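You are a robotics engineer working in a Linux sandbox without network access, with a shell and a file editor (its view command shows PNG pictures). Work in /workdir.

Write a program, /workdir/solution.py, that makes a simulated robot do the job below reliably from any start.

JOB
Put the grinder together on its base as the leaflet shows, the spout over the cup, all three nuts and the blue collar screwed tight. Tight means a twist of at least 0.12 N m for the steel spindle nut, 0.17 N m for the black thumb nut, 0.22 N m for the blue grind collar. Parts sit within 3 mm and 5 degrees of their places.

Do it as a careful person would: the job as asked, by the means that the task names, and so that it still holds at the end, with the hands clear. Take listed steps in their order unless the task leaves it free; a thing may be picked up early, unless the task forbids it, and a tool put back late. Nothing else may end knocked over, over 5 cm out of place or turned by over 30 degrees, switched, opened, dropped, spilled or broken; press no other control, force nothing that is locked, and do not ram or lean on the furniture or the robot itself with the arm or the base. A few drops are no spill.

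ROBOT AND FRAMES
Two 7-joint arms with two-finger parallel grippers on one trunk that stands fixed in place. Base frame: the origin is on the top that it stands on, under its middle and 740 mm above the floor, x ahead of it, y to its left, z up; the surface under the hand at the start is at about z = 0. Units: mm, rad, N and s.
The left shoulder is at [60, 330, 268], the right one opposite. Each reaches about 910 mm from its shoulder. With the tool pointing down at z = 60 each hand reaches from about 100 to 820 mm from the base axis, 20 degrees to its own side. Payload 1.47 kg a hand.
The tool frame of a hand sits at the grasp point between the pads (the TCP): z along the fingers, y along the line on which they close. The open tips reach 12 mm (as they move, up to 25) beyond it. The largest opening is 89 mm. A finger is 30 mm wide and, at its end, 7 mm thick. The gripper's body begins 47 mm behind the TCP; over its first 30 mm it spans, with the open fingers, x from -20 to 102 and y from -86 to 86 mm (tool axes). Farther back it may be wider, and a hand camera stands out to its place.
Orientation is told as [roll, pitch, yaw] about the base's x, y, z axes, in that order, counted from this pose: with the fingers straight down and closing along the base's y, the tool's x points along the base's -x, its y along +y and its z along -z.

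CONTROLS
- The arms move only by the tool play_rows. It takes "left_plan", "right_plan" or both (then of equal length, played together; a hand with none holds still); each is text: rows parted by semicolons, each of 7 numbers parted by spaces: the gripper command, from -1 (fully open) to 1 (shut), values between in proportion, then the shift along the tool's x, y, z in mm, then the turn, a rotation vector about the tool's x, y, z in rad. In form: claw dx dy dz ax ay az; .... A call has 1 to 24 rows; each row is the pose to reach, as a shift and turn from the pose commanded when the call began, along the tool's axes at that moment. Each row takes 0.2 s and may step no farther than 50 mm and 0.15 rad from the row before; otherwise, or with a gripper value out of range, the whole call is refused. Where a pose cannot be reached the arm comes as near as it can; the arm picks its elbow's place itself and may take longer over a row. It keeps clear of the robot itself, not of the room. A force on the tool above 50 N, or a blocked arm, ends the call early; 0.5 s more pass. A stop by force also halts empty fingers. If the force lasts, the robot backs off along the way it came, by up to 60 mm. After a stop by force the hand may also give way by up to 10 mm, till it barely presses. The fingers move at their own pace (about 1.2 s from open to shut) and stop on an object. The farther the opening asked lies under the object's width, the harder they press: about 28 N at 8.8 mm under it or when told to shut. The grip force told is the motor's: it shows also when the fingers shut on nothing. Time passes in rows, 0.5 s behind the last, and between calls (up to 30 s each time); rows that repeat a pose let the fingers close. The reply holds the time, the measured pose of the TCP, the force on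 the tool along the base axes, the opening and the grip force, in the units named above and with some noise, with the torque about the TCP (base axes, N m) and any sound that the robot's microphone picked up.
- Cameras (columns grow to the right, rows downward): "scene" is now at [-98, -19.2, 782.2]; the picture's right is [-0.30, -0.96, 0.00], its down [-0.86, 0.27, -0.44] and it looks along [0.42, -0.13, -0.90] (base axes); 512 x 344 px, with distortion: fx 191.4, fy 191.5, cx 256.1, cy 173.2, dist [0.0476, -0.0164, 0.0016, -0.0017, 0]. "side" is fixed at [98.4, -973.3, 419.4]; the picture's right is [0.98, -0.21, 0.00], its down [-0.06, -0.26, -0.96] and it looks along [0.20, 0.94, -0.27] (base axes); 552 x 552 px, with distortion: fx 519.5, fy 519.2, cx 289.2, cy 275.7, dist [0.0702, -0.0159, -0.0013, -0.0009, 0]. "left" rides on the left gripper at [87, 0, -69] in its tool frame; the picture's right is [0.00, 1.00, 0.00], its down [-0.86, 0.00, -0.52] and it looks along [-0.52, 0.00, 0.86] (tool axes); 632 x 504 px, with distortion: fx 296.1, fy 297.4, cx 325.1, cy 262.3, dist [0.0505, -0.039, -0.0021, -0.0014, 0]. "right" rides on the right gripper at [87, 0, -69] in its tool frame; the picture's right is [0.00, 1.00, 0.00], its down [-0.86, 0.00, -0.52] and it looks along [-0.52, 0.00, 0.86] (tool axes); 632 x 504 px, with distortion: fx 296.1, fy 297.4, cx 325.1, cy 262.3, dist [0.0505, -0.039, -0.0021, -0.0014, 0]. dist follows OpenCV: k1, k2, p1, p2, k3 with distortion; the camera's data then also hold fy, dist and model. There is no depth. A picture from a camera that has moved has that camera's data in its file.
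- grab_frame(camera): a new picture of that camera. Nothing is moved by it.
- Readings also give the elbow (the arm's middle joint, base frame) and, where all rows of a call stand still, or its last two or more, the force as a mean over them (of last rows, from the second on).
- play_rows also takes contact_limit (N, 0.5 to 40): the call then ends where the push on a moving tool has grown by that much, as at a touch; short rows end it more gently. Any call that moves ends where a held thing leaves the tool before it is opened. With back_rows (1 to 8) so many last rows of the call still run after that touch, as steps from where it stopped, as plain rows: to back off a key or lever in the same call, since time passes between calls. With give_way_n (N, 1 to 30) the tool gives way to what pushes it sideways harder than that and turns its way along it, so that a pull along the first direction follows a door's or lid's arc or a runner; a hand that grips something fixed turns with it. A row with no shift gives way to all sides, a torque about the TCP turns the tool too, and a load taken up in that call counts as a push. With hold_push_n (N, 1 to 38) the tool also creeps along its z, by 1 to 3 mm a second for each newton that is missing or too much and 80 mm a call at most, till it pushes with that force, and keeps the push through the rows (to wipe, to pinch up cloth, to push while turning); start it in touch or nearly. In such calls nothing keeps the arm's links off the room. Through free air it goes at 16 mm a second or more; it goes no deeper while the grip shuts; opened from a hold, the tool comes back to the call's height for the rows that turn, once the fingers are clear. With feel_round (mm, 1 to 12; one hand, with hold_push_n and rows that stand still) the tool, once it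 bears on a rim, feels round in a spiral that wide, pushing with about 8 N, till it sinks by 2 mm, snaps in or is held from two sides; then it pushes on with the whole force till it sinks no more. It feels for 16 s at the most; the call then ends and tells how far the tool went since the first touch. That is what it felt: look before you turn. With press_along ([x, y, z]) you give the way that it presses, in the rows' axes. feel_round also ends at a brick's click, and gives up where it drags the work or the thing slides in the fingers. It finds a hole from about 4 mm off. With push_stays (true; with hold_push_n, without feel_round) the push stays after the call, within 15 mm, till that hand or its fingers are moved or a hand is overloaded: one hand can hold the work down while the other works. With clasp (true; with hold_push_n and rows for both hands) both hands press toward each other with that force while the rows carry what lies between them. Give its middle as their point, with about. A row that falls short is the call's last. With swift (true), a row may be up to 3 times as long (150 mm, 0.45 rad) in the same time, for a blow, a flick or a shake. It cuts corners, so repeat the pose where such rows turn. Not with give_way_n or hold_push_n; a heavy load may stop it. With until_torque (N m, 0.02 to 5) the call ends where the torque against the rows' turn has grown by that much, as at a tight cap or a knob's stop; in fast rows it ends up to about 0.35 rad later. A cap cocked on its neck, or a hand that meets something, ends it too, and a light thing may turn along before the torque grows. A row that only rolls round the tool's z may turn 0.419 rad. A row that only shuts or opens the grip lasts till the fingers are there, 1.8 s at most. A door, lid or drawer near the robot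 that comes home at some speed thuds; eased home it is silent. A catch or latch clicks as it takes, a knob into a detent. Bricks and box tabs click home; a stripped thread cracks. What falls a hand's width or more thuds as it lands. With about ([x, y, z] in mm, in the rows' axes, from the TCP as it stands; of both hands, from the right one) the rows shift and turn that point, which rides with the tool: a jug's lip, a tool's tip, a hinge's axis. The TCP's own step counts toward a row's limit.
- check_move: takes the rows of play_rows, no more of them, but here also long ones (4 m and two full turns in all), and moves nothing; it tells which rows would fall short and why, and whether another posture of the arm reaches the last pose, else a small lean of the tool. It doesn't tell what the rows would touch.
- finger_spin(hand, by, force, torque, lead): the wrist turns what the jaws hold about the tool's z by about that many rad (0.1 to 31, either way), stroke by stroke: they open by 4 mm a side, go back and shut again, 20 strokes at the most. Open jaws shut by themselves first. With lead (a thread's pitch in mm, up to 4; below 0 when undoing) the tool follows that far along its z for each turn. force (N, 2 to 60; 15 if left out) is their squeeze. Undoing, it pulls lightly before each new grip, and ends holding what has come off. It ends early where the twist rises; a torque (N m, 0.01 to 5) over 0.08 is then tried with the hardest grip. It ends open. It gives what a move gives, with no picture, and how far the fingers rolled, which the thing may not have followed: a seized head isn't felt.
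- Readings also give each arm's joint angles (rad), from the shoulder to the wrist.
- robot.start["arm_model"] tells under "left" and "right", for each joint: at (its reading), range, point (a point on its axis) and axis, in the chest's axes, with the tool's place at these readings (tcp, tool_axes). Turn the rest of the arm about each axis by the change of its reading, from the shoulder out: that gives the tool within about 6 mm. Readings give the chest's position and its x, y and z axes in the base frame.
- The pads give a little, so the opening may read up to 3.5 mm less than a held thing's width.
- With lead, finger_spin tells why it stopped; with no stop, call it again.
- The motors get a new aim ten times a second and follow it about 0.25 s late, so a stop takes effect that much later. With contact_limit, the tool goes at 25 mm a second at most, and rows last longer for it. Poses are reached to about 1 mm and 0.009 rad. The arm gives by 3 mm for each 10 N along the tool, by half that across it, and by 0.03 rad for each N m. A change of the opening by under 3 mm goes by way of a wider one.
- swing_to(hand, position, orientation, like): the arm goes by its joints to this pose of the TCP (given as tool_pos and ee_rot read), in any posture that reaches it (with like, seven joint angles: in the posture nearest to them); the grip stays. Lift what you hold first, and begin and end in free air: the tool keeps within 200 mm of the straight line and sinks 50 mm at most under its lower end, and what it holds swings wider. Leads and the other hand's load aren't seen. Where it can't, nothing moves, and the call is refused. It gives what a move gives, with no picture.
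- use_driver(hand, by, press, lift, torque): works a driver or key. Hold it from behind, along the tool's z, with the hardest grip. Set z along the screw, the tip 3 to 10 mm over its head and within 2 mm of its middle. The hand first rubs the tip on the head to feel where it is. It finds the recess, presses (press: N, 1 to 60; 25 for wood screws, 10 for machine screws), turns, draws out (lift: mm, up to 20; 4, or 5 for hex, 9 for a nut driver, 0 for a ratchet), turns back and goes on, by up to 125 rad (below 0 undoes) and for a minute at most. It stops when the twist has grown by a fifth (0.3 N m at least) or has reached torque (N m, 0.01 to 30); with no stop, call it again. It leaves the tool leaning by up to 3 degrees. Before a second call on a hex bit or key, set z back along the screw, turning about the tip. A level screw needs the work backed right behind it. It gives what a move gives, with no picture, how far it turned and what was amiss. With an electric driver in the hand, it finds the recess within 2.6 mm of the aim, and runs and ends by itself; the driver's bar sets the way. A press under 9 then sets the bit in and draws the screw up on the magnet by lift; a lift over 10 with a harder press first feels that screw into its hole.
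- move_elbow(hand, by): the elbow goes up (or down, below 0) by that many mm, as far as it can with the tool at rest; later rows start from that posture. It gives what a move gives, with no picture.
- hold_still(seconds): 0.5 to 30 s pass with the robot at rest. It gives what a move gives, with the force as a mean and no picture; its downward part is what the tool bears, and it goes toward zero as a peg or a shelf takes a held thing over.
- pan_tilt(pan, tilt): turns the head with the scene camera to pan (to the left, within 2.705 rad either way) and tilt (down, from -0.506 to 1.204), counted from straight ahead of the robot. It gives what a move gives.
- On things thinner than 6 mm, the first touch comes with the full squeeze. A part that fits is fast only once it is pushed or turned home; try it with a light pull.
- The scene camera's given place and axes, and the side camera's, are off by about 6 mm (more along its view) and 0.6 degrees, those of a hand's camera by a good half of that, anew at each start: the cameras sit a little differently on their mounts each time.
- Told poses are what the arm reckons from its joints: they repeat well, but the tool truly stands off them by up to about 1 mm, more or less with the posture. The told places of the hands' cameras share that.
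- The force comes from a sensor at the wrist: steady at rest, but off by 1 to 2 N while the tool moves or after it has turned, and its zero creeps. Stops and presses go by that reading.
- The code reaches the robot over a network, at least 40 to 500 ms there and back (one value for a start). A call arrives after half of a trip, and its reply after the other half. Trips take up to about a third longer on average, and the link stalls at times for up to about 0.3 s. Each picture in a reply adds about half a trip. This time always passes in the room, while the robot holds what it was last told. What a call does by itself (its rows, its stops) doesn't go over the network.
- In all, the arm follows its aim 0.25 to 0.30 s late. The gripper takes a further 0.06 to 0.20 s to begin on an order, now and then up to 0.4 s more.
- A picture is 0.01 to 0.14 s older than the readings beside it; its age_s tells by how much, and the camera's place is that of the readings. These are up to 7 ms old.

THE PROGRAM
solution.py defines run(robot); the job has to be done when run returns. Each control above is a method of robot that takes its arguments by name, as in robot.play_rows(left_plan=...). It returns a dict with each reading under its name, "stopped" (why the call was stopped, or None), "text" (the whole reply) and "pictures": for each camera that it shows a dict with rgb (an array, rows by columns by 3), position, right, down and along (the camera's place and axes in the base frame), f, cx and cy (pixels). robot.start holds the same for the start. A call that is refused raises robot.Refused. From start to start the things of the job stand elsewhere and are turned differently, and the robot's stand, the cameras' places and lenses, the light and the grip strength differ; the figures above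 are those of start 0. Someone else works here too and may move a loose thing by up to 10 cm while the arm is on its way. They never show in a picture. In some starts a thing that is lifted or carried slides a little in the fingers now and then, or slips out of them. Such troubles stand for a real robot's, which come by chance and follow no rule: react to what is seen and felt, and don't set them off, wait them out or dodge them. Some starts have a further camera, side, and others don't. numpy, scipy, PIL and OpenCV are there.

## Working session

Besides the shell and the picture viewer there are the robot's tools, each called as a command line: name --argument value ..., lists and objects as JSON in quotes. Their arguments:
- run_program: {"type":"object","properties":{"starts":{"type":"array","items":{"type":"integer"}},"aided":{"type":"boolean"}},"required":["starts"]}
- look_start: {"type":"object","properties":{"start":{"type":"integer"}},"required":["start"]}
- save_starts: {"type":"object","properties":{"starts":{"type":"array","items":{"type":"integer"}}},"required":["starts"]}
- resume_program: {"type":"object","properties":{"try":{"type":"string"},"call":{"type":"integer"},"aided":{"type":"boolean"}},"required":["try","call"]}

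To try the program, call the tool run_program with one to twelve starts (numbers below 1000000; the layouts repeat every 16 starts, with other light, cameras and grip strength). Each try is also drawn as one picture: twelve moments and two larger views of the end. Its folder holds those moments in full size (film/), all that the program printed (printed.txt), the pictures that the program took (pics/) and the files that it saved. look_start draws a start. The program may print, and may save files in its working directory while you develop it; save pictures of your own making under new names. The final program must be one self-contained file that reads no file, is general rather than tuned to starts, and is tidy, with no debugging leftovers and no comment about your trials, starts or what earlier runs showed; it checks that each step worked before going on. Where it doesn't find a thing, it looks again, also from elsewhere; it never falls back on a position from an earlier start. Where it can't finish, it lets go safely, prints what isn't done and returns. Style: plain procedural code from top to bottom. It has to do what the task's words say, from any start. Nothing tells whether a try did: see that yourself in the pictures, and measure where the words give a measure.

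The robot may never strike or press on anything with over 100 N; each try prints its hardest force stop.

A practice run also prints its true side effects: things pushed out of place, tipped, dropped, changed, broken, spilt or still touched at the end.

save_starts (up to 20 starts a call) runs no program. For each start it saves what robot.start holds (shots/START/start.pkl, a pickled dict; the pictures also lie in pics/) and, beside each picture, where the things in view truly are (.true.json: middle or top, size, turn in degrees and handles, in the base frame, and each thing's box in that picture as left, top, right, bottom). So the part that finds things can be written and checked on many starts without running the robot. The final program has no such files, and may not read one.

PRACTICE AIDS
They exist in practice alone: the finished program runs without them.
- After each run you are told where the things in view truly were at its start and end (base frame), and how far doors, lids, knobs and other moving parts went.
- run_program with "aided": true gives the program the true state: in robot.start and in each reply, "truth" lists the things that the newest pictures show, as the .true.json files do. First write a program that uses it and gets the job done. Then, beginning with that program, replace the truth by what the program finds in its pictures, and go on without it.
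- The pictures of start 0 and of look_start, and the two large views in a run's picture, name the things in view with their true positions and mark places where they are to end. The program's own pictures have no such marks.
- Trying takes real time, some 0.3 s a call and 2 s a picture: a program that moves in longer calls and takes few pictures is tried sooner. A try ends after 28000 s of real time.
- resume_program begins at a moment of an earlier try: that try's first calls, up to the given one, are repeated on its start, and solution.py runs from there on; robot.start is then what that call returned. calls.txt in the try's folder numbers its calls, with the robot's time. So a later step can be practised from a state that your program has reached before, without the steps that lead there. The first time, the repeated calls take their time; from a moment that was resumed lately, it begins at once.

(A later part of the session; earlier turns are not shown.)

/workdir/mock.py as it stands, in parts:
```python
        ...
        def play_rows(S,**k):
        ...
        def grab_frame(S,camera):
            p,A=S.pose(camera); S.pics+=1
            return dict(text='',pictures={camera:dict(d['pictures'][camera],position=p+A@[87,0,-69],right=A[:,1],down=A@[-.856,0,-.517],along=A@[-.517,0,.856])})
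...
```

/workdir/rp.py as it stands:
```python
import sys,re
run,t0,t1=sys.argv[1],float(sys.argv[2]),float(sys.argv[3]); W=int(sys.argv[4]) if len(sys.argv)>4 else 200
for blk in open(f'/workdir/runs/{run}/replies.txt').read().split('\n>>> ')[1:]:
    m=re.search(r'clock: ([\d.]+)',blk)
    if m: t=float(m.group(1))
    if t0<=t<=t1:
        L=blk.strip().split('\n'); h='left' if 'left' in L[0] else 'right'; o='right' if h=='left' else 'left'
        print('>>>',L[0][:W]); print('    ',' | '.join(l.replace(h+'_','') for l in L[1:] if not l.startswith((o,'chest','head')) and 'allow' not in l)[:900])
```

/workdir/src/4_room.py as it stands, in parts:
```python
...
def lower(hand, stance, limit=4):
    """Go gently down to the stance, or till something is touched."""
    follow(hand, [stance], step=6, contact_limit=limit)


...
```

View /workdir/v/a.png

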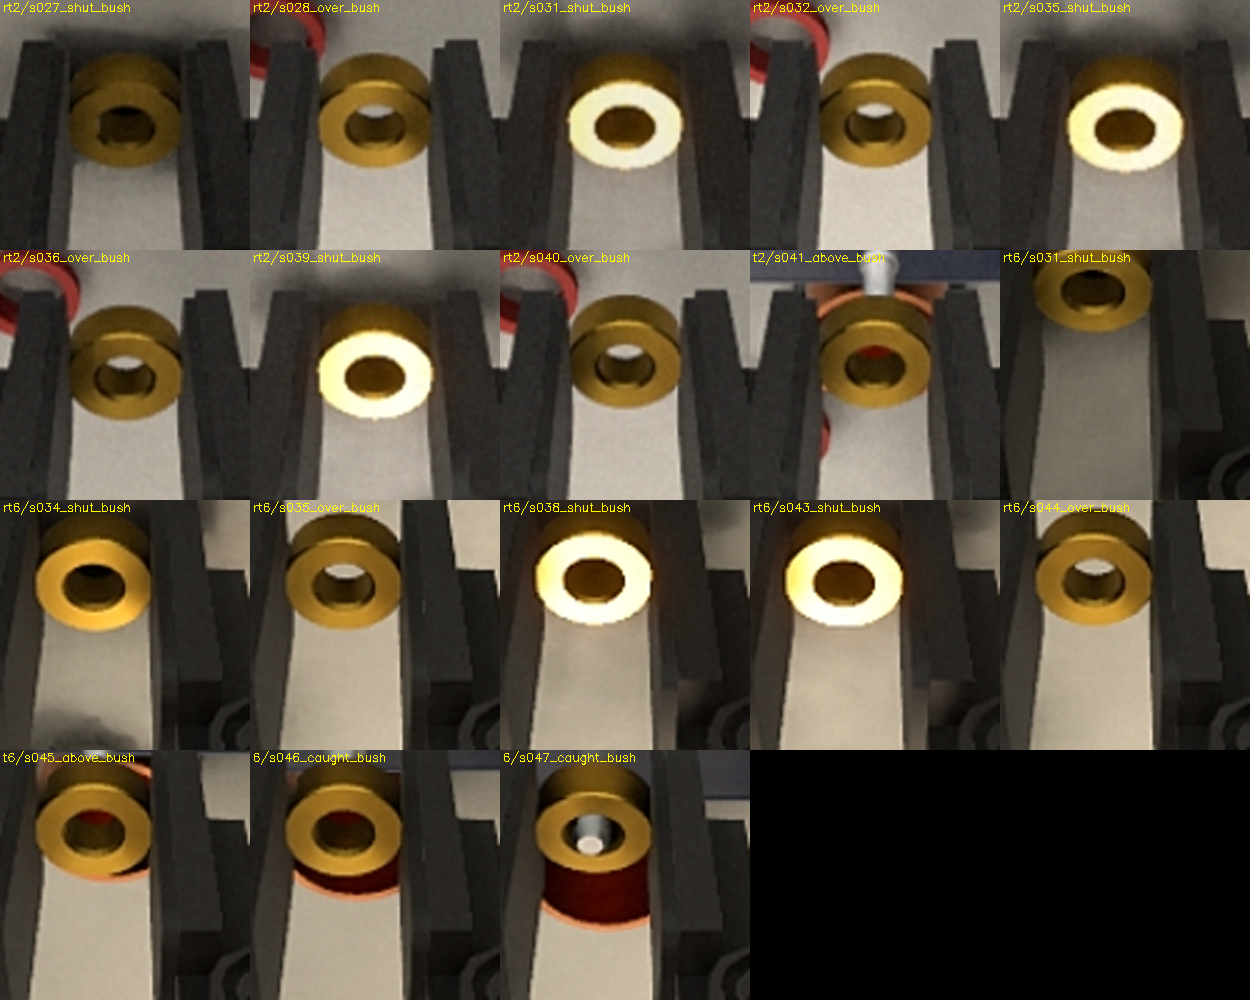

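```bash
cd /workdir && python3 rp.py 014_start6 198.5 202 700; grep -h "slid" runs/014_start*/printed.txt | grep -v " 19\.[0-9]$\| 20.0$" | awk '{print}' | sort -t'[' -k3 | awk -F'[][]' '{split($4,a," "); if (a[3]>0.6||a[3]<-0.6) print}'; grep -c "slid" runs/014_start*/printed.txt; cat runs/014_start6/calls.txt | sed -n 118,135p
```

```text
>>> play_rows {'right_plan': '1.0000 0.0000 0.0000 0.0000 0.0000 0.0000 0.0000; 1.0000 0.0000 0.0000 0.0000 0.0000 0.0000 0.0000'}
     clock: 198.6 | tool_pos: [173.7, -50.2, 27.5] | ee_rot: [0.0, 0.0, -2.552] | force: [-0.2, 0.0, 0.2] | mean force: [-0.04, 0.07, 0.04] | torque: [0.02, -0.03, 0.0] | finger_gap: 19.2 | gripper_force: 27.6 | joint angles: [0.965, -0.086, 0.232, 2.848, 0.054, 0.375, 0.557] | elbow: [65.2, -302.1, 564.0]
>>> grab_frame {'camera': 'right'}
     taken
>>> play_rows {'right_plan': '1.0000 0.0000 -0.0000 -41.0000 0.0000 0.0000 0.0000; 1.0000 0.0000 0.0000 -82.0000 0.0000 0.0000 0.0000; 1.0000 16.9945 18.3812 -82.0000 0.0000 0.0000 0.1192; 1.0000 32.6265 38.4158 -82.0000 0.0000 0.0000 0.2384; 1.0000 46.7387 60.0015 -112.5000 0.0000 0.0000 0.3576; 1.0000 52.9603 71.5115 -131.2500 0.0000 0.0000 0.4172; 1.0000 59.1819 83.0215 -150.0000 0.0000 0.0000 0.4768; 1.0000 64.4989 95.1831 -168.7500 0.0000 0.0000 0.5364; 1.0000 69.8159 107.3446 -187.5000 0.0000 0.0000 0.5960; 1.0000 69.8159 107.3446 -187.5000 0.0000 0.0000 0.5960'}
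     clock: 200.8 | tool_pos: [256.0, -79.3, 154.6] | ee_rot: [-0.011, -0.002, -2.96] | force: [0.1, 0.2, 0.7] | torque: [-0.03, 0.02, 0.0] | finger_gap: 0.0 | gripper_force: 22.8 | joint angles: [0.819, -0.429, 0.084, 2.681, 0.058, 0.885, 0.677] | elbow: [6.0, -381.1, 555.9] | stopped in row 8 (right hand): the held thing left the tool; the commanded pose is now the measured one
[126]   slid [ 0.55 -0.03 -0.63] 0.77 of 0.67 51.5
[542]   slid [ 0.58  0.03 -1.37] 0.48 of 0.43 58.8
[532]   slid [ 0.96  0.23 -1.25] 0.48 of 0.43 58.8
[534]   slid [ 1.13  0.28 -1.55] 0.5 of 0.43 58.8
[540]   slid [ 1.45  0.36 -0.64] 0.47 of 0.43 58.8
[309]   slid [-0.03 -0.09  0.68] 0.57 of 0.47 20.8
[205]   slid [-0.08  0.07  0.81] 0.65 of 0.6 44.5
[204]   slid [-0.15  0.03  0.99] 0.7 of 0.6 44.5
runs/014_start0/printed.txt:0
runs/014_start1/printed.txt:16
runs/014_start2/printed.txt:16
runs/014_start3/printed.txt:21
runs/014_start5/printed.txt:11
runs/014_start6/printed.txt:8
118 198.7 s grab_frame
119 200.8 s play_rows
120 202.4 s play_rows
121 202.6 s check_move
122 206.2 s play_rows
123 206.3 s grab_frame
124 209.9 s play_rows
125 209.9 s grab_frame
126 211.9 s check_move
127 214.8 s play_rows
128 214.9 s grab_frame
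129 217.3 s play_rows
130 218.8 s play_rows
131 218.9 s grab_frame
132 220.7 s play_rows
133 220.8 s grab_frame
134 223.3 s play_rows
135 223.4 s grab_frame
```

```bash
cd /workdir && grep finger_spin runs/014_start2/calls.txt runs/014_start3/calls.txt; cp solution.py /tmp/sol_keep.py; cat > solution.py <<'E'
import numpy as np
def run(robot):
    r=robot.start
    h=min(('left','right'),key=lambda h:r[h+'_tool_pos'][2])
    def go(claw,turns,**k):
        r=robot.play_rows(**{h+'_plan':'; '.join(f'{claw} 0 0 0 0 0 {t}' for t in turns)},**k)
        print(round(r['clock'],1),claw,round(turns[-1],3),'yaw',r[h+'_ee_rot'][2],'tz',r[h+'_torque'][2],'gap',r[h+'_finger_gap'],r['stopped'],[l for l in r['text'].split('\n') if 'sound' in l.lower() or 'mean' in l and h in l],flush=True); return r
    go(.25,[-.35,-.7]); go(.25,[0,0]); go(1,[0,0])
    for i in range(10):
        go(1,[.02,.04])
        if i%3==2: go(1,[0,0]); go(1,[0]*10)
    go(.25,[0,0])
    go(1,[0,0])
    for i in range(6): go(1,[.01])
    for i in range(14): go(1,[-.02,-.04])
    go(.25,[0,0])
E
```

```text
runs/014_start2/calls.txt:203 351.4 s finger_spin
runs/014_start2/calls.txt:204 412.4 s finger_spin
runs/014_start2/calls.txt:205 447.0 s finger_spin
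runs/014_start2/calls.txt:211 466.7 s finger_spin
runs/014_start2/calls.txt:217 485.4 s finger_spin
runs/014_start2/calls.txt:223 503.9 s finger_spin
runs/014_start2/calls.txt:229 522.5 s finger_spin
runs/014_start2/calls.txt:235 541.9 s finger_spin
runs/014_start3/calls.txt:180 379.0 s finger_spin
runs/014_start3/calls.txt:181 440.2 s finger_spin
runs/014_start3/calls.txt:182 464.4 s finger_spin
runs/014_start3/calls.txt:188 485.0 s finger_spin
runs/014_start3/calls.txt:194 505.1 s finger_spin
runs/014_start3/calls.txt:240 630.4 s finger_spin
runs/014_start3/calls.txt:241 692.0 s finger_spin
runs/014_start3/calls.txt:242 716.8 s finger_spin
runs/014_start3/calls.txt:248 737.8 s finger_spin
runs/014_start3/calls.txt:254 759.1 s finger_spin
runs/014_start3/calls.txt:260 780.2 s finger_spin
runs/014_start3/calls.txt:266 801.4 s finger_spin
runs/014_start3/calls.txt:272 822.4 s finger_spin
```

resume_program --try "014_start2" --call 205

```text
start 2: the program ran to its end; ended at 495 s after 42 calls; force stops 0; side effects: none; picture: runs/015_start2/film.png
truly, at the start (base frame, mm): copper grounds cup middle [470.0, 535.0, 29.0], turned 163.0 degrees; brass bush middle [114.0, 140.0, 4.0], turned 144.0 degrees; white sweeper wheel middle [21.0, 135.0, 5.0], turned 99.0 degrees; cone burr middle [332.0, -84.0, 9.0], turned 59.0 degrees; green feed worm middle [375.0, 29.0, 6.0], turned 157.0 degrees; burr housing middle [729.0, 158.0, 28.0], turned -41.0 degrees; grey ring burr middle [359.0, 455.0, 19.0], turned 80.0 degrees; red throat seal middle [289.0, 345.0, 8.0], turned 114.0 degrees; clear bean hopper middle [175.0, -95.0, 34.0], turned -163.0 degrees; yellow finger guard middle [567.0, 502.0, 13.0], turned -87.0 degrees; black hopper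 lid middle [143.0, 204.0, 13.0], turned 128.0 degrees; steel spindle nut middle [289.0, -21.0, 7.0], turned -3.0 degrees; black thumb nut middle [546.0, 375.0, 8.0], turned 130.0 degrees; black thumb nut middle [473.0, 386.0, 8.0], turned -122.0 degrees; blue grind collar middle [499.0, 92.0, 16.0], turned -58.0 degrees; leaflet middle [546.0, -95.0, 133.0], turned -131.0 degrees
truly, at the end (base frame, mm): copper grounds cup middle [330.0, 237.0, 38.0], turned -55.0 degrees; brass bush middle [389.0, 177.0, 88.0], turned 117.0 degrees; white sweeper wheel middle [388.0, 177.0, 97.0], turned 122.0 degrees; cone burr middle [389.0, 176.0, 111.0], turned 7.0 degrees; green feed worm middle [389.0, 177.0, 126.0], turned 154.0 degrees; burr housing middle [729.0, 158.0, 28.0], turned -41.0 degrees; grey ring burr middle [359.0, 455.0, 19.0], turned 80.0 degrees; red throat seal middle [289.0, 345.0, 8.0], turned 114.0 degrees; clear bean hopper middle [175.0, -95.0, 34.0], turned -163.0 degrees; yellow finger guard middle [567.0, 502.0, 13.0], turned -87.0 degrees; black hopper lid middle [143.0, 204.0, 13.0], turned 128.0 degrees; steel spindle nut middle [389.0, 177.0, 139.0], turned -47.0 degrees; black thumb nut middle [546.0, 375.0, 8.0], turned 130.0 degrees; black thumb nut middle [473.0, 386.0, 8.0], turned -122.0 degrees; blue grind collar middle [499.0, 92.0, 16.0], turned -58.0 degrees; grinder base middle [364.0, 202.0, 72.0], turned -135.0 degrees
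448.5 0.25 -0.7 yaw -2.143 tz -0.01 gap 33.1 None []
449.5 0.25 0 yaw -2.145 tz -0.01 gap 33.1 None ['right_mean force: [0.37, 0.15, -0.5]']
451.1 1 0 yaw -2.143 tz -0.01 gap 20.7 None ['right_mean force: [0.04, 0.25, -0.53]']
452.1 1 0.04 yaw -2.178 tz 0.05 gap 20.7 None []
453.1 1 0.04 yaw -2.218 tz 0.05 gap 20.7 None []
454.1 1 0.04 yaw -2.26 tz 0.03 gap 20.3 None []
455.1 1 0 yaw -2.262 tz -0.03 gap 20.3 None ['right_mean force: [0.1, 0.4, 0.14]']
457.7 1 0 yaw -2.264 tz -0.06 gap 20.3 None ['right_mean force: [0.09, 0.42, 0.03]']
458.7 1 0.04 yaw -2.3 tz 0.09 gap 20.3 None []
459.7 1 0.04 yaw -2.34 tz 0.16 gap 20.3 None []
460.7 1 0.04 yaw -2.377 tz 0.21 gap 20.3 None []
461.7 1 0 yaw -2.379 tz 0.18 gap 20.3 None ['right_mean force: [0.46, 0.63, 0.22]']
464.3 1 0 yaw -2.381 tz 0.07 gap 20.3 None ['right_mean force: [0.34, 0.73, 0.31]']
465.3 1 0.04 yaw -2.416 tz 0.23 gap 20.7 None []
466.3 1 0.04 yaw -2.457 tz 0.21 gap 20.7 None []
467.3 1 0.04 yaw -2.494 tz 0.19 gap 20.7 None []
468.3 1 0 yaw -2.494 tz 0.17 gap 20.7 None ['right_mean force: [0.05, 0.13, 0.09]']
470.9 1 0 yaw -2.496 tz 0.13 gap 20.7 None ['right_mean force: [0.06, 0.03, 0.09]']
471.9 1 0.04 yaw -2.536 tz 0.17 gap 20.7 None []
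473.3 0.25 0 yaw -2.543 tz 0.01 gap 32.8 None ['right_mean force: [0.08, 0.38, 0.23]']
474.9 1 0 yaw -2.543 tz -0.01 gap 20.7 None ['right_mean force: [0.12, 0.37, 0.25]']
475.7 1 0.01 yaw -2.548 tz 0.14 gap 20.7 None []
476.5 1 0.01 yaw -2.555 tz 0.16 gap 20.7 None []
477.3 1 0.01 yaw -2.569 tz 0.15 gap 20.7 None []
478.1 1 0.01 yaw -2.576 tz 0.14 gap 20.7 None []
478.9 1 0.01 yaw -2.587 tz 0.14 gap 20.7 None []
479.7 1 0.01 yaw -2.597 tz 0.14 gap 20.7 None []
480.7 1 -0.04 yaw -2.571 tz -0.13 gap 20.7 None []
481.7 1 -0.04 yaw -2.527 tz -0.1 gap 20.7 None []
482.7 1 -0.04 yaw -2.487 tz -0.06 gap 20.7 None []
483.7 1 -0.04 yaw -2.44 tz -0.05 gap 20.7 None []
484.7 1 -0.04 yaw -2.405 tz -0.01 gap 20.7 None []
485.7 1 -0.04 yaw -2.368 tz -0.04 gap 20.3 None []
486.7 1 -0.04 yaw -2.33 tz -0.12 gap 20.3 None []
487.7 1 -0.04 yaw -2.29 tz -0.16 gap 20.3 None []
488.8 1 -0.04 yaw -2.248 tz -0.15 gap 20.3 None []
489.8 1 -0.04 yaw -2.211 tz -0.2 gap 20.3 None []
490.8 1 -0.04 yaw -2.173 tz -0.22 gap 20.3 None []
491.8 1 -0.04 yaw -2.126 tz -0.18 gap 20.3 None []
492.8 1 -0.04 yaw -2.088 tz -0.18 gap 20.3 None []
493.8 1 -0.04 yaw -2.049 tz -0.17 gap 20.3 None []
495.2 0.25 0 yaw -2.04 tz 0.0 gap 33.5 None ['right_mean force: [0.35, -0.09, -0.53]']
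```

```bash
cd /workdir && ls runs | tail -3 && cat > solution.py <<'E'
import numpy as np
def run(robot):
    r=robot.start
    h=min(('left','right'),key=lambda h:r[h+'_tool_pos'][2])
    def nut():
        t=robot.grab_frame(camera=h).get('truth') or []
        return [(x.get('yaw'),x.get('centre')) for x in t if 'spindle nut' in x['name']] or [x for x in t][:1]
    def go(claw,turns,look=True,**k):
        r=robot.play_rows(**{h+'_plan':'; '.join(f'{claw} 0 0 0 0 0 {t}' for t in turns)},**k)
        print(round(r['clock'],1),claw,round(turns[-1],3),'yaw',round(r[h+'_ee_rot'][2]*57.3,1),'tz',r[h+'_torque'][2],'gap',r[h+'_finger_gap'],r['stopped'],nut() if look else '',flush=True); return r
    go(.25,[-.35,-.7]); go(1,[0,0])
    for i in range(14): go(1,[.035,.07])
    go(.25,[0,0]); go(1,[0,0])
    for i in range(16): go(1,[-.035,-.07])
    go(.25,[0,0])
E
```

```text
014_start5
014_start6
015_start2
```

resume_program --try "014_start2" --call 205 --aided true

```text
start 2: the program ran to its end; ended at 488 s after 70 calls; force stops 0; side effects: none; picture: runs/016_start2/film.png
truly, at the start (base frame, mm): copper grounds cup middle [470.0, 535.0, 29.0], turned 163.0 degrees; brass bush middle [114.0, 140.0, 4.0], turned 144.0 degrees; white sweeper wheel middle [21.0, 135.0, 5.0], turned 99.0 degrees; cone burr middle [332.0, -84.0, 9.0], turned 59.0 degrees; green feed worm middle [375.0, 29.0, 6.0], turned 157.0 degrees; burr housing middle [729.0, 158.0, 28.0], turned -41.0 degrees; grey ring burr middle [359.0, 455.0, 19.0], turned 80.0 degrees; red throat seal middle [289.0, 345.0, 8.0], turned 114.0 degrees; clear bean hopper middle [175.0, -95.0, 34.0], turned -163.0 degrees; yellow finger guard middle [567.0, 502.0, 13.0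], turned -87.0 degrees; black hopper lid middle [143.0, 204.0, 13.0], turned 128.0 degrees; steel spindle nut middle [289.0, -21.0, 7.0], turned -3.0 degrees; black thumb nut middle [546.0, 375.0, 8.0], turned 130.0 degrees; black thumb nut middle [473.0, 386.0, 8.0], turned -122.0 degrees; blue grind collar middle [499.0, 92.0, 16.0], turned -58.0 degrees; leaflet middle [546.0, -95.0, 133.0], turned -131.0 degrees
truly, at the end (base frame, mm): copper grounds cup middle [330.0, 237.0, 38.0], turned -55.0 degrees; white sweeper wheel middle [388.0, 177.0, 97.0], turned 122.0 degrees; cone burr middle [389.0, 176.0, 111.0], turned 7.0 degrees; green feed worm middle [389.0, 177.0, 126.0], turned 154.0 degrees; burr housing middle [729.0, 158.0, 28.0], turned -41.0 degrees; grey ring burr middle [359.0, 455.0, 19.0], turned 80.0 degrees; red throat seal middle [289.0, 345.0, 8.0], turned 114.0 degrees; clear bean hopper middle [175.0, -95.0, 34.0], turned -163.0 degrees; yellow finger guard middle [567.0, 502.0, 13.0], turned -87.0 degrees; black hopper lid middle [143.0, 204.0, 13.0], turned 128.0 degrees; steel spindle nut middle [389.0, 177.0, 139.0], turned -13.0 degrees; black thumb nut middle [546.0, 375.0, 8.0], turned 130.0 degrees; black thumb nut middle [473.0, 386.0, 8.0], turned -122.0 degrees; blue grind collar middle [499.0, 92.0, 16.0], turned -58.0 degrees; grinder base middle [364.0, 202.0, 72.0], turned -135.0 degrees; leaflet middle [546.0, -95.0, 133.0], turned -131.0 degrees
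, [389.0, 177.0, 139.0])]
453.6 1 0.07 yaw -134.4 tz 0.14 gap 20.3 None [(-58.0, [389.0, 177.0, 139.0])]
454.7 1 0.07 yaw -138.3 tz 0.23 gap 20.7 None [(-58.0, [389.0, 177.0, 139.0])]
455.8 1 0.07 yaw -142.5 tz 0.19 gap 20.7 None [(-58.0, [389.0, 177.0, 139.0])]
456.9 1 0.07 yaw -146.4 tz 0.12 gap 20.7 None [(-58.0, [389.0, 177.0, 139.0])]
457.9 1 0.07 yaw -150.8 tz 0.09 gap 20.7 None [(-58.0, [389.0, 177.0, 139.0])]
459.0 1 0.07 yaw -154.8 tz 0.08 gap 20.7 None [(-58.0, [389.0, 177.0, 139.0])]
460.1 1 0.07 yaw -158.7 tz 0.02 gap 20.3 None [(-58.0, [389.0, 177.0, 139.0])]
461.2 1 0.07 yaw -162.7 tz 0.08 gap 20.3 None [(-58.0, [389.0, 177.0, 139.0])]
462.3 1 0.07 yaw -166.3 tz 0.2 gap 20.3 None [(-58.0, [389.0, 177.0, 139.0])]
463.4 1 0.07 yaw -170.4 tz 0.18 gap 20.7 None [(-58.0, [389.0, 177.0, 139.0])]
464.5 1 0.07 yaw -174.5 tz 0.17 gap 20.7 None [(-58.0, [389.0, 177.0, 139.0])]
465.6 1 0.07 yaw -178.7 tz 0.13 gap 20.7 None [(-58.0, [389.0, 177.0, 139.0])]
467.1 0.25 0 yaw -178.7 tz 0.0 gap 32.8 None [(-58.0, [389.0, 177.0, 139.0])]
468.8 1 0 yaw -178.7 tz 0.01 gap 20.7 None [(-58.0, [389.0, 177.0, 139.0])]
469.8 1 -0.07 yaw -175.0 tz -0.08 gap 20.7 None [(-58.0, [389.0, 177.0, 139.0])]
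470.9 1 -0.07 yaw -170.9 tz -0.06 gap 20.7 None [(-58.0, [389.0, 177.0, 139.0])]
472.0 1 -0.07 yaw -167.0 tz 0.03 gap 20.3 None [(-58.0, [389.0, 177.0, 139.0])]
473.1 1 -0.07 yaw -163.1 tz -0.1 gap 20.3 None [(-58.0, [389.0, 177.0, 139.0])]
474.2 1 -0.07 yaw -159.2 tz -0.19 gap 20.3 None [(-57.0, [389.0, 177.0, 139.0])]
475.3 1 -0.07 yaw -155.4 tz -0.22 gap 20.3 None [(-54.0, [389.0, 177.0, 139.0])]
476.4 1 -0.07 yaw -151.1 tz -0.17 gap 20.3 None [(-50.0, [389.0, 177.0, 139.0])]
477.4 1 -0.07 yaw -147.3 tz -0.17 gap 20.3 None [(-46.0, [389.0, 177.0, 139.0])]
478.5 1 -0.07 yaw -143.0 tz -0.11 gap 20.3 None [(-42.0, [389.0, 177.0, 139.0])]
479.6 1 -0.07 yaw -138.8 tz -0.1 gap 20.3 None [(-38.0, [389.0, 177.0, 139.0])]
480.7 1 -0.07 yaw -135.1 tz -0.06 gap 20.3 None [(-34.0, [389.0, 177.0, 139.0])]
481.8 1 -0.07 yaw -130.9 tz -0.02 gap 20.3 None [(-30.0, [389.0, 177.0, 139.0])]
482.9 1 -0.07 yaw -126.9 tz -0.01 gap 20.3 None [(-25.0, [389.0, 177.0, 139.0])]
484.0 1 -0.07 yaw -122.8 tz -0.02 gap 20.3 None [(-21.0, [389.0, 177.0, 139.0])]
485.1 1 -0.07 yaw -119.0 tz -0.02 gap 20.3 None [(-17.0, [389.0, 177.0, 139.0])]
486.2 1 -0.07 yaw -115.0 tz -0.02 gap 20.3 None [(-13.0, [389.0, 177.0, 139.0])]
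487.7 0.25 0 yaw -115.0 tz -0.01 gap 33.5 None [(-13.0, [389.0, 177.0, 139.0])]
```

```bash
cd /workdir && ls && wc -l src/* && cat src/1_head.py src/2_vision.py
```

```text
ba.py
build.py
devlib.py
dr.py
dv.py
ef.py
exp.py
fitbase.py
mock.py
mont.py
mount0r.npy
mounts.pkl
pics
prof.py
rp.py
runs
rz.py
sheet.py
shots
sight.pkl
solution.py
src
start0
t1.py
t_base.py
t_cal.py
t_cal2.py
t_cal3.py
t_find.py
t_find2.py
t_lay.py
t_out.py
tru.py
v
vp.py
  113 src/1_head.py
  230 src/2_vision.py
  101 src/3_find.py
  281 src/4_room.py
  504 src/5_job.py
   16 src/9_dev.py
 1245 total
"""Put the grinder together on its base, in the leaflet's order.

The head camera finds the base and the hand cameras find the parts. Each part
is measured from above, gripped, measured again in the fingers, lowered onto
its seat under a force guard and then checked by its height and by a picture.
Lengths are in mm, angles in rad, forces in N, twists in N m.
"""
import cv2
import numpy as np
from scipy.ndimage import maximum_filter, uniform_filter1d
from scipy.spatial.transform import Rotation

cv2.setNumThreads(1)

# Half of each part's cross-section as (radius, height) corners.
OUTLINE = {
    'cup': [(0, 0), (26, 0), (26, 58), (23.4, 58), (23.4, 3), (0, 3)],
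    'bush': [(4.6, 0), (10, 0), (10, 8), (4.6, 8)],
    'sweeper': [(4.6, 0), (23, 0), (23, 3), (10, 3), (10, 10), (4.6, 10)],
    'cone': [(4.6, 0), (15.5, 0), (9.5, 18), (4.6, 18)],
    'worm': [(4.6, 0), (10, 0), (10, 12), (4.6, 12)],
    'spindle nut': [(3.2, 0), (10.2, 0), (10.2, 13), (3.2, 13)],
    'housing': [(24.8, 0), (29, 0), (29, 56), (25.2, 56)],
    'thumb nut': [(3.2, 0), (11.8, 0), (11.8, 15), (3.2, 15)],
    'ring': [(17, 0), (24, 0), (24, 30), (28.5, 30), (28.5, 38), (17.5, 38), (13.7, 18)],
    'collar': [(30, 0), (33.6, 0), (33.6, 18), (27, 18), (27, 32), (21.5, 32), (21.5, 14), (30, 14)],
    'seal': [(17.8, 0), (21, 0), (21, 8), (24.5, 8), (24.5, 16), (17.8, 16)],
    'hopper': [(14.5, 0), (17, 0), (17, 12), (22, 12), (29, 30), (29, 68), (26.8, 68), (26.8, 34), (22, 34), (14.5, 14)],
    'guard': [(0, 0), (7, 0), (7, 24), (0, 24), (0, 0), (20.5, 0), (25, 0), (25, 4), (20.5, 4), (20.5, 0)],
    'lid': [(0, 0), (26, 0), (26, 7), (29, 7), (29, 11), (9, 11), (9, 25), (0, 25)],
    'spindle': [(0, 84.7), (3.9, 84.7), (3.9, 129.7), (3.1, 129.7), (3.1, 141.7), (0, 141.7)],
    'stud': [(0, 78.7), (3.1, 78.7), (3.1, 97), (0, 97)],
}
# The rings (radius, height) that show best from above; the colour is read just inside the first.
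RINGS = {
    'cup': [(26, 58), (23.4, 58)],
    'bush': [(10, 8), (4.6, 8)],
    'sweeper': [(10, 10), (4.6, 10), (23, 3)],
    'cone': [(9.5, 18), (4.6, 18), (15, 1)],
    'worm': [(10, 12), (4.6, 12)],
    'spindle nut': [(10.2, 13), (3.2, 13)],
    'housing': [(29, 56), (25.2, 56)],
    'thumb nut': [(11.8, 15), (3.2, 15)],
    'ring': [(28.5, 38), (17.5, 38), (13.7, 18)],
    'collar': [(27, 32), (21.5, 32), (33.6, 18)],
    'seal': [(24.5, 16), (17.8, 16)],
    'hopper': [(28, 68), (28, 32), (22, 34), (22, 12), (16, 13)],
    'guard': [(25, 4), (20.5, 4), (7, 24)],
    'lid': [(29, 11)],
}
# Colour against the table as logarithms: brightness, redness, blueness, and the spread of the brightness.
TINT = {
    'cup': (-0.5, 0.44, -0.31, 0.3),
    'bush': (-0.2, 0.2, -0.74, 0.45),
    'sweeper': (0.18, 0.01, 0.0, 0.15),
    'cone': (0.1, -0.03, 0.05, 0.35),
    'worm': (-0.32, -0.52, -0.33, 0.3),
    'spindle nut': (0.0, -0.02, 0.04, 0.3),
    'housing': (0.08, -0.03, 0.05, 0.25),
    'thumb nut': (-0.96, -0.01, 0.04, 0.25),
    'ring': (-0.65, -0.04, 0.07, 0.2),
    'collar': (-0.5, -0.34, 0.44, 0.3),
    'seal': (-1.0, 0.86, -0.03, 0.3),
    'hopper': (-0.07, 0.02, -0.02, 0.15),
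    'guard': (-0.14, 0.19, -0.63, 0.3),
    'lid': (-1.12, 0.0, 0.03, 0.25),
}
BOX_HALF = np.array([49.5, 84.6])
BOX_TOP = 78.7
BOX_ROUND = 7.7
STUD_OFFSET = 66.0
CUP_OFFSET = 83.0

# Where the fingers take each part: its width there, and the fingertips' height over its foot.
GRIP = {
    'cup': (52, 38), 'bush': (20, 2), 'sweeper': (46, 2), 'cone': (31, 1.5), 'worm': (21, 2.5),
    'spindle nut': (21, 4), 'housing': (59, 34), 'thumb nut': (24, 8), 'ring': (57, 31),
    'collar': (54, 21), 'seal': (49, 9.5), 'hopper': (58, 48), 'guard': (14, 17), 'lid': (18, 13),
}
# The leaflet's steps: the part, its seat on the base (toward the back, to the left), the height of its foot
# where it enters and where it rests, and the part that it enters where that is not the base.
STEPS = [
    ('cup', (-CUP_OFFSET, 0), 14, 9, None),
    ('bush', (0, 0), 143, 84, None),
    ('sweeper', (0, 0), 143, 92, None),
    ('cone', (0, 0), 143, 102, None),
    ('worm', (0, 0), 143, 120, None),
    ('spindle nut', (0, 0), 143, 138.6, None),
    ('housing', (0, 0), 146, 78, None),
    ('thumb nut', (0, STUD_OFFSET), 98, 92.3, None),
    ('thumb nut', (0, -STUD_OFFSET), 98, 92.3, None),
    ('ring', (0, 0), 146, 104, 'housing'),
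    ('collar', (0, 0), 146, 134.5, 'ring'),
    ('seal', (0, 0), 160, 152, 'collar'),
    ('hopper', (0, 0), 168, 156, 'seal'),
    ('guard', (0, 0), 224, 190, 'hopper'),
    ('lid', (0, 0), 224, 217, 'hopper'),
]
# Pitch, the height of the foot once screwed home, and the twist asked for.
THREAD = {'spindle nut': (1, 132.5, 0.12), 'thumb nut': (1, 84, 0.17), 'collar': (2, 128, 0.22)}

SHOULDER = {'left': np.array([60.0, 330.0]), 'right': np.array([60.0, -330.0])}
INWARD = {'left': -1, 'right': 1}
OPEN = 88.8
HIGH = 330.0
CAMERA_OUT = 87.0
TCP_IN_CAMERA = np.array([0, 38.8, 104.0])
LOOK_BACK = 57.0
# Survey views: the bearing from the shoulder (inward counts up), the reach and the tool's tilt.
SURVEY = [(1.25, 280, 0), (0.45, 470, 0.3), (0.2, 280, 0), (-0.8, 280, 0)]
MORE_VIEWS = [(1.9, 250, 0), (0.85, 430, 0.3), (0.7, 250, 0), (-0.25, 470, 0.3), (-0.3, 250, 0), (-1.4, 250, 0)]

job = {}


# ---------------------------------------------------------------- geometry

def unit(angle):
    return np.stack([np.cos(angle), np.sin(angle)], -1)


def wrap(angle):
    return (angle + np.pi) % (2 * np.pi) - np.pi


def heading(vector):
    return np.arctan2(vector[1], vector[0])


def turn(rotation_vector):
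    return cv2.Rodrigues(np.array(rotation_vector, float))[0]


def with_z(xy, z):
    xy = np.asarray(xy, float)
    return np.concatenate([xy, np.broadcast_to(z, xy.shape[:-1])[..., None]], -1)


def upright(xy, z=0.0, yaw=0.0):
    """A pose: position and rotation vector."""
    return np.array([xy[0], xy[1], z, 0, 0, yaw])


def to_world(pose, points):
    return np.asarray(points) @ turn(pose[3:6]).T + pose[:3]


def to_local(pose, points):
    return (np.asarray(points) - pose[:3]) @ turn(pose[3:6])


def grid(centre, reach, cell):
    steps = cell * np.arange(-int(reach / cell), int(reach / cell) + 1)
    return np.stack(np.meshgrid(centre[0] + steps, centre[1] + steps), -1)


# ---------------------------------------------------------------- pictures

def develop(raw):
    """Undistort a picture and note its grain and its camera."""
    lens = np.array([[raw['f'], 0, raw['cx']], [0, raw['fy'], raw['cy']], [0, 0, 1]])
    maps = cv2.initUndistortRectifyMap(lens, np.array(raw['dist'], float), None, lens,
                                       raw['rgb'].shape[1::-1], cv2.CV_32FC1)
    image = cv2.remap(raw['rgb'], *maps, cv2.INTER_CUBIC, borderMode=cv2.BORDER_REPLICATE)
    rows = image[::7].astype(np.float32)
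    grain = np.median(np.linalg.norm(rows[:, 2:] - rows[:, :-2], axis=-1))
    axes = Rotation.from_matrix(np.c_[raw['right'], raw['down'], raw['along']]).as_matrix()
    return dict(image=image, grain=max(grain, 1.5), lens=lens, axes=axes, eye=np.array(raw['position'], float))


def remount(pic, mount):
    """The same picture with its camera shifted and turned along its own axes."""
    return dict(pic, eye=pic['eye'] + pic['axes'] @ mount[:3], axes=pic['axes'] @ turn(mount[3:]))


def project(pic, points):
    rays = (points - pic['eye']) @ pic['axes'] @ pic['lens'].T
    return rays[..., :2] / np.maximum(rays[..., 2:], 1e-3)


def in_frame(pic, pixels, above_fingers=False):
    rows, columns = pic['image'].shape[:2]
    if above_fingers:
        rows = pic['lens'][1, 2] + 0.15 * pic['lens'][1, 1]
    return (pixels > 5).all(-1) & (pixels[..., 0] < columns - 6) & (pixels[..., 1] < rows - 6)


def sample(pic, pixels):
    flat = pixels.reshape(len(pixels), -1, 2).astype(np.float32)
    colours = cv2.remap(pic['image'].astype(np.float32), flat, None, cv2.INTER_CUBIC,
                        borderMode=cv2.BORDER_REPLICATE)
    return colours.reshape(*pixels.shape[:-1], 3)


def plan_view(pic, cells, z):
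    """The picture laid on the level plane at height z, one pixel for each cell of a grid."""
    cell = cells[0, 1, 0] - cells[0, 0, 0]
    plane = np.c_[[cell, 0, 0], [0, cell, 0], with_z(cells[0, 0], z) - pic['eye']]
    view = cv2.warpPerspective(pic['image'], pic['lens'] @ pic['axes'].T @ plane, cells.shape[1::-1],
                               flags=cv2.INTER_CUBIC | cv2.WARP_INVERSE_MAP, borderMode=cv2.BORDER_REPLICATE)
    return view.astype(np.float32)


# ---------------------------------------------------------------- edge models
# An edge model takes the camera's place in the thing's own frame and gives
# curves of CURVE points each, and which of those points can be seen.

CURVE = 48
AROUND = unit(np.linspace(0, 2 * np.pi, CURVE, endpoint=False))


def unhidden(kind, curves, eye):
    """Which points the round body of this kind does not hide from the eye."""
    if kind == 'hopper':
        return np.ones(curves.shape[:-1], bool)
    solid = np.zeros((640, 160), np.uint8)
    cv2.fillPoly(solid, [np.int32(np.round((np.array(OUTLINE[kind]) + (0, 2)) * 4))], 1)
    solid = cv2.erode(solid, np.ones((3, 3), np.uint8))
    rays = eye - curves
    rays /= np.linalg.norm(rays, axis=-1, keepdims=True)
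    path = curves[..., None, :] + rays[..., None, :] * np.geomspace(0.8, 70, 32)[:, None]
    column = np.minimum(np.hypot(path[..., 0], path[..., 1]) * 4 + 0.5, 159).astype(int)
    row = np.clip((path[..., 2] + 2) * 4 + 0.5, 0, 639).astype(int)
    return ~solid[row, column].any(-1)


def round_edges(kind, eye):
    corners = OUTLINE[kind]
    curves = [with_z(r * AROUND, z) for r, z in dict.fromkeys(corners) if r > 0]
    distance = np.hypot(*eye[:2])
    for (r, low), (r_high, high) in zip(corners, corners[1:]):
        if r == r_high and high - low > 6 and 0 < r < 0.8 * distance:
            for side in (-1, 1):
                flank = r * unit(heading(eye) + side * np.arccos(r / distance))
                curves.append(np.linspace(with_z(flank, low + 1), with_z(flank, high - 1), CURVE))
    curves = np.array(curves)
    return curves, unhidden(kind, curves, eye)


def part_edges(kind, eye):
    curves, seen = round_edges(kind, eye)
    if kind != 'housing':
        return curves, seen
    wings = []
    for side in (-1, 1):
        wings.append(with_z(3.5 * AROUND + (0, side * STUD_OFFSET), 6))
        wings.append(np.linspace((-11, side * 79, 6), (11, side * 79, 6), CURVE))
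        wings += [np.linspace((x, side * 34, 6), (x, side * 77, 6), CURVE) for x in (-13, 13)]
    wings = np.array(wings)
    return np.concatenate([curves, wings]), np.concatenate([seen, unhidden(kind, wings, eye)])


def box_edges(eye):
    """The outline of the base's rounded top, as seen from above it."""
    curves, seen = [], []
    for across in (0, 1):
        for side in (-1, 1):
            centre = np.array([BOX_HALF[across], BOX_TOP]) - BOX_ROUND
            sight = np.array([side * eye[across], eye[2]]) - centre
            out, z = centre + BOX_ROUND * unit(heading(sight) - np.pi / 2)
            line = np.zeros((CURVE, 3))
            line[:, across] = side * out
            line[:, 1 - across] = np.linspace(-1, 1, CURVE) * (BOX_HALF[1 - across] - 8)
            line[:, 2] = z
            curves.append(line)
            seen.append(np.full(CURVE, sight[0] < BOX_ROUND - 2))
    return np.array(curves), np.array(seen)


def bare_base_edges(eye):
    pieces = [box_edges(eye), round_edges('spindle', eye)]
    for side in (-1, 1):
        place = np.array([0, side * STUD_OFFSET, 0])
        curves, seen = round_edges('stud', eye - place)
        pieces.append((curves + place, seen))
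    return tuple(np.concatenate(piece) for piece in zip(*pieces))


# ---------------------------------------------------------------- fitting

def nearest_edges(pic, pixels, span):
    """For each point of the curves: the normal, the offset to the edge along it, and the edge's clarity."""
    along = np.gradient(pixels, axis=1)
    spacing = np.linalg.norm(along, axis=-1) + 1e-9
    along /= spacing[..., None]
    normal = along[..., ::-1] * (1, -1)
    steps = np.arange(-span - 1.5, span + 1.6, 0.5)
    across = pixels[..., None, :] + steps[:, None] * normal[..., None, :]
    colours = sum(sample(pic, across + k * along[..., None, :]) for k in (-1.2, 0, 1.2)) / 3
    colours = uniform_filter1d(colours, 3, axis=1)
    slope = np.linalg.norm(colours[..., 3:, :] - colours[..., :-3, :], axis=-1)
    steps = steps[3:] - 0.75
    before, here, after = slope[..., :-2], slope[..., 1:-1], slope[..., 2:]
    offsets = steps[1:-1] + 0.25 * np.clip((after - before) / np.maximum(2 * here - before - after, 1e-6), -1, 1)
    merit = here * ((here >= before) & (here >= after)) * np.exp(-(offsets / span) ** 2)
    best = merit.argmax(-1)[..., None]
    strength = np.take_along_axis(here * (merit > 0), best, -1)[..., 0] / pic['grain']
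    clarity = strength ** 2 / (strength ** 2 + 1.5 ** 2)
    return normal, np.take_along_axis(offsets, best, -1)[..., 0], clarity, np.minimum(spacing, 4) ** 0.5


def fit(pics, model, start, slack, spans=(3, 2, 1.5, 1.5)):
    """Move an edge model onto the edges in the pictures.

    start is a pose, or a pose followed by a change of the camera's mount; slack
    is how far each of its numbers may be off. Returns the fitted numbers and
    the share of the model that lies on clear edges.
    """
    def pixels_at(pic, curves, numbers):
        return project(remount(pic, numbers[6:]) if len(numbers) > 6 else pic, to_world(numbers, curves))

    nudges = np.diag(slack)[np.flatnonzero(slack)].astype(float)
    change = np.zeros(len(nudges))
    for span in spans:
        numbers = start + change @ nudges
        rows = []
        for pic in pics:
            curves, seen = model(to_local(numbers, pic['eye']))
            pixels = pixels_at(pic, curves, numbers)
            seen = seen & in_frame(pic, pixels)
            normal, offset, clarity, length = nearest_edges(pic, pixels, span)
            slopes = [((pixels_at(pic, curves, numbers + 0.01 * nudge) - pixels) * normal).sum(-1) * 100
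                      for nudge in nudges]
            rows.append(np.stack([offset, clarity, length, *slopes], -1)[seen])
        rows = np.concatenate(rows)
        if len(rows) < 20:
            return start, 0.0
        offset, clarity, length, slopes = *rows[:, :3].T, rows[:, 3:]
        miss = offset
        for scale in span * np.array([1, 0.6, 0.4, 0.3, 0.3]):
            weighted = slopes.T * (clarity * length / (1 + (miss / scale) ** 2) ** 2)
            step = np.linalg.solve(weighted @ slopes + np.eye(len(change)), weighted @ offset - change)
            miss = offset - slopes @ step
        change += step
    return start + change @ nudges, np.average(clarity * np.exp(-(miss / 0.9) ** 2), weights=length)


def best(fits):
    return max(fits, key=lambda fitted: fitted[1])


def fit_part(pics, kind, start, slack, spans=(3, 2, 1.5, 1.5)):
    return fit(pics, lambda eye: part_edges(kind, eye), start, slack, spans)
```

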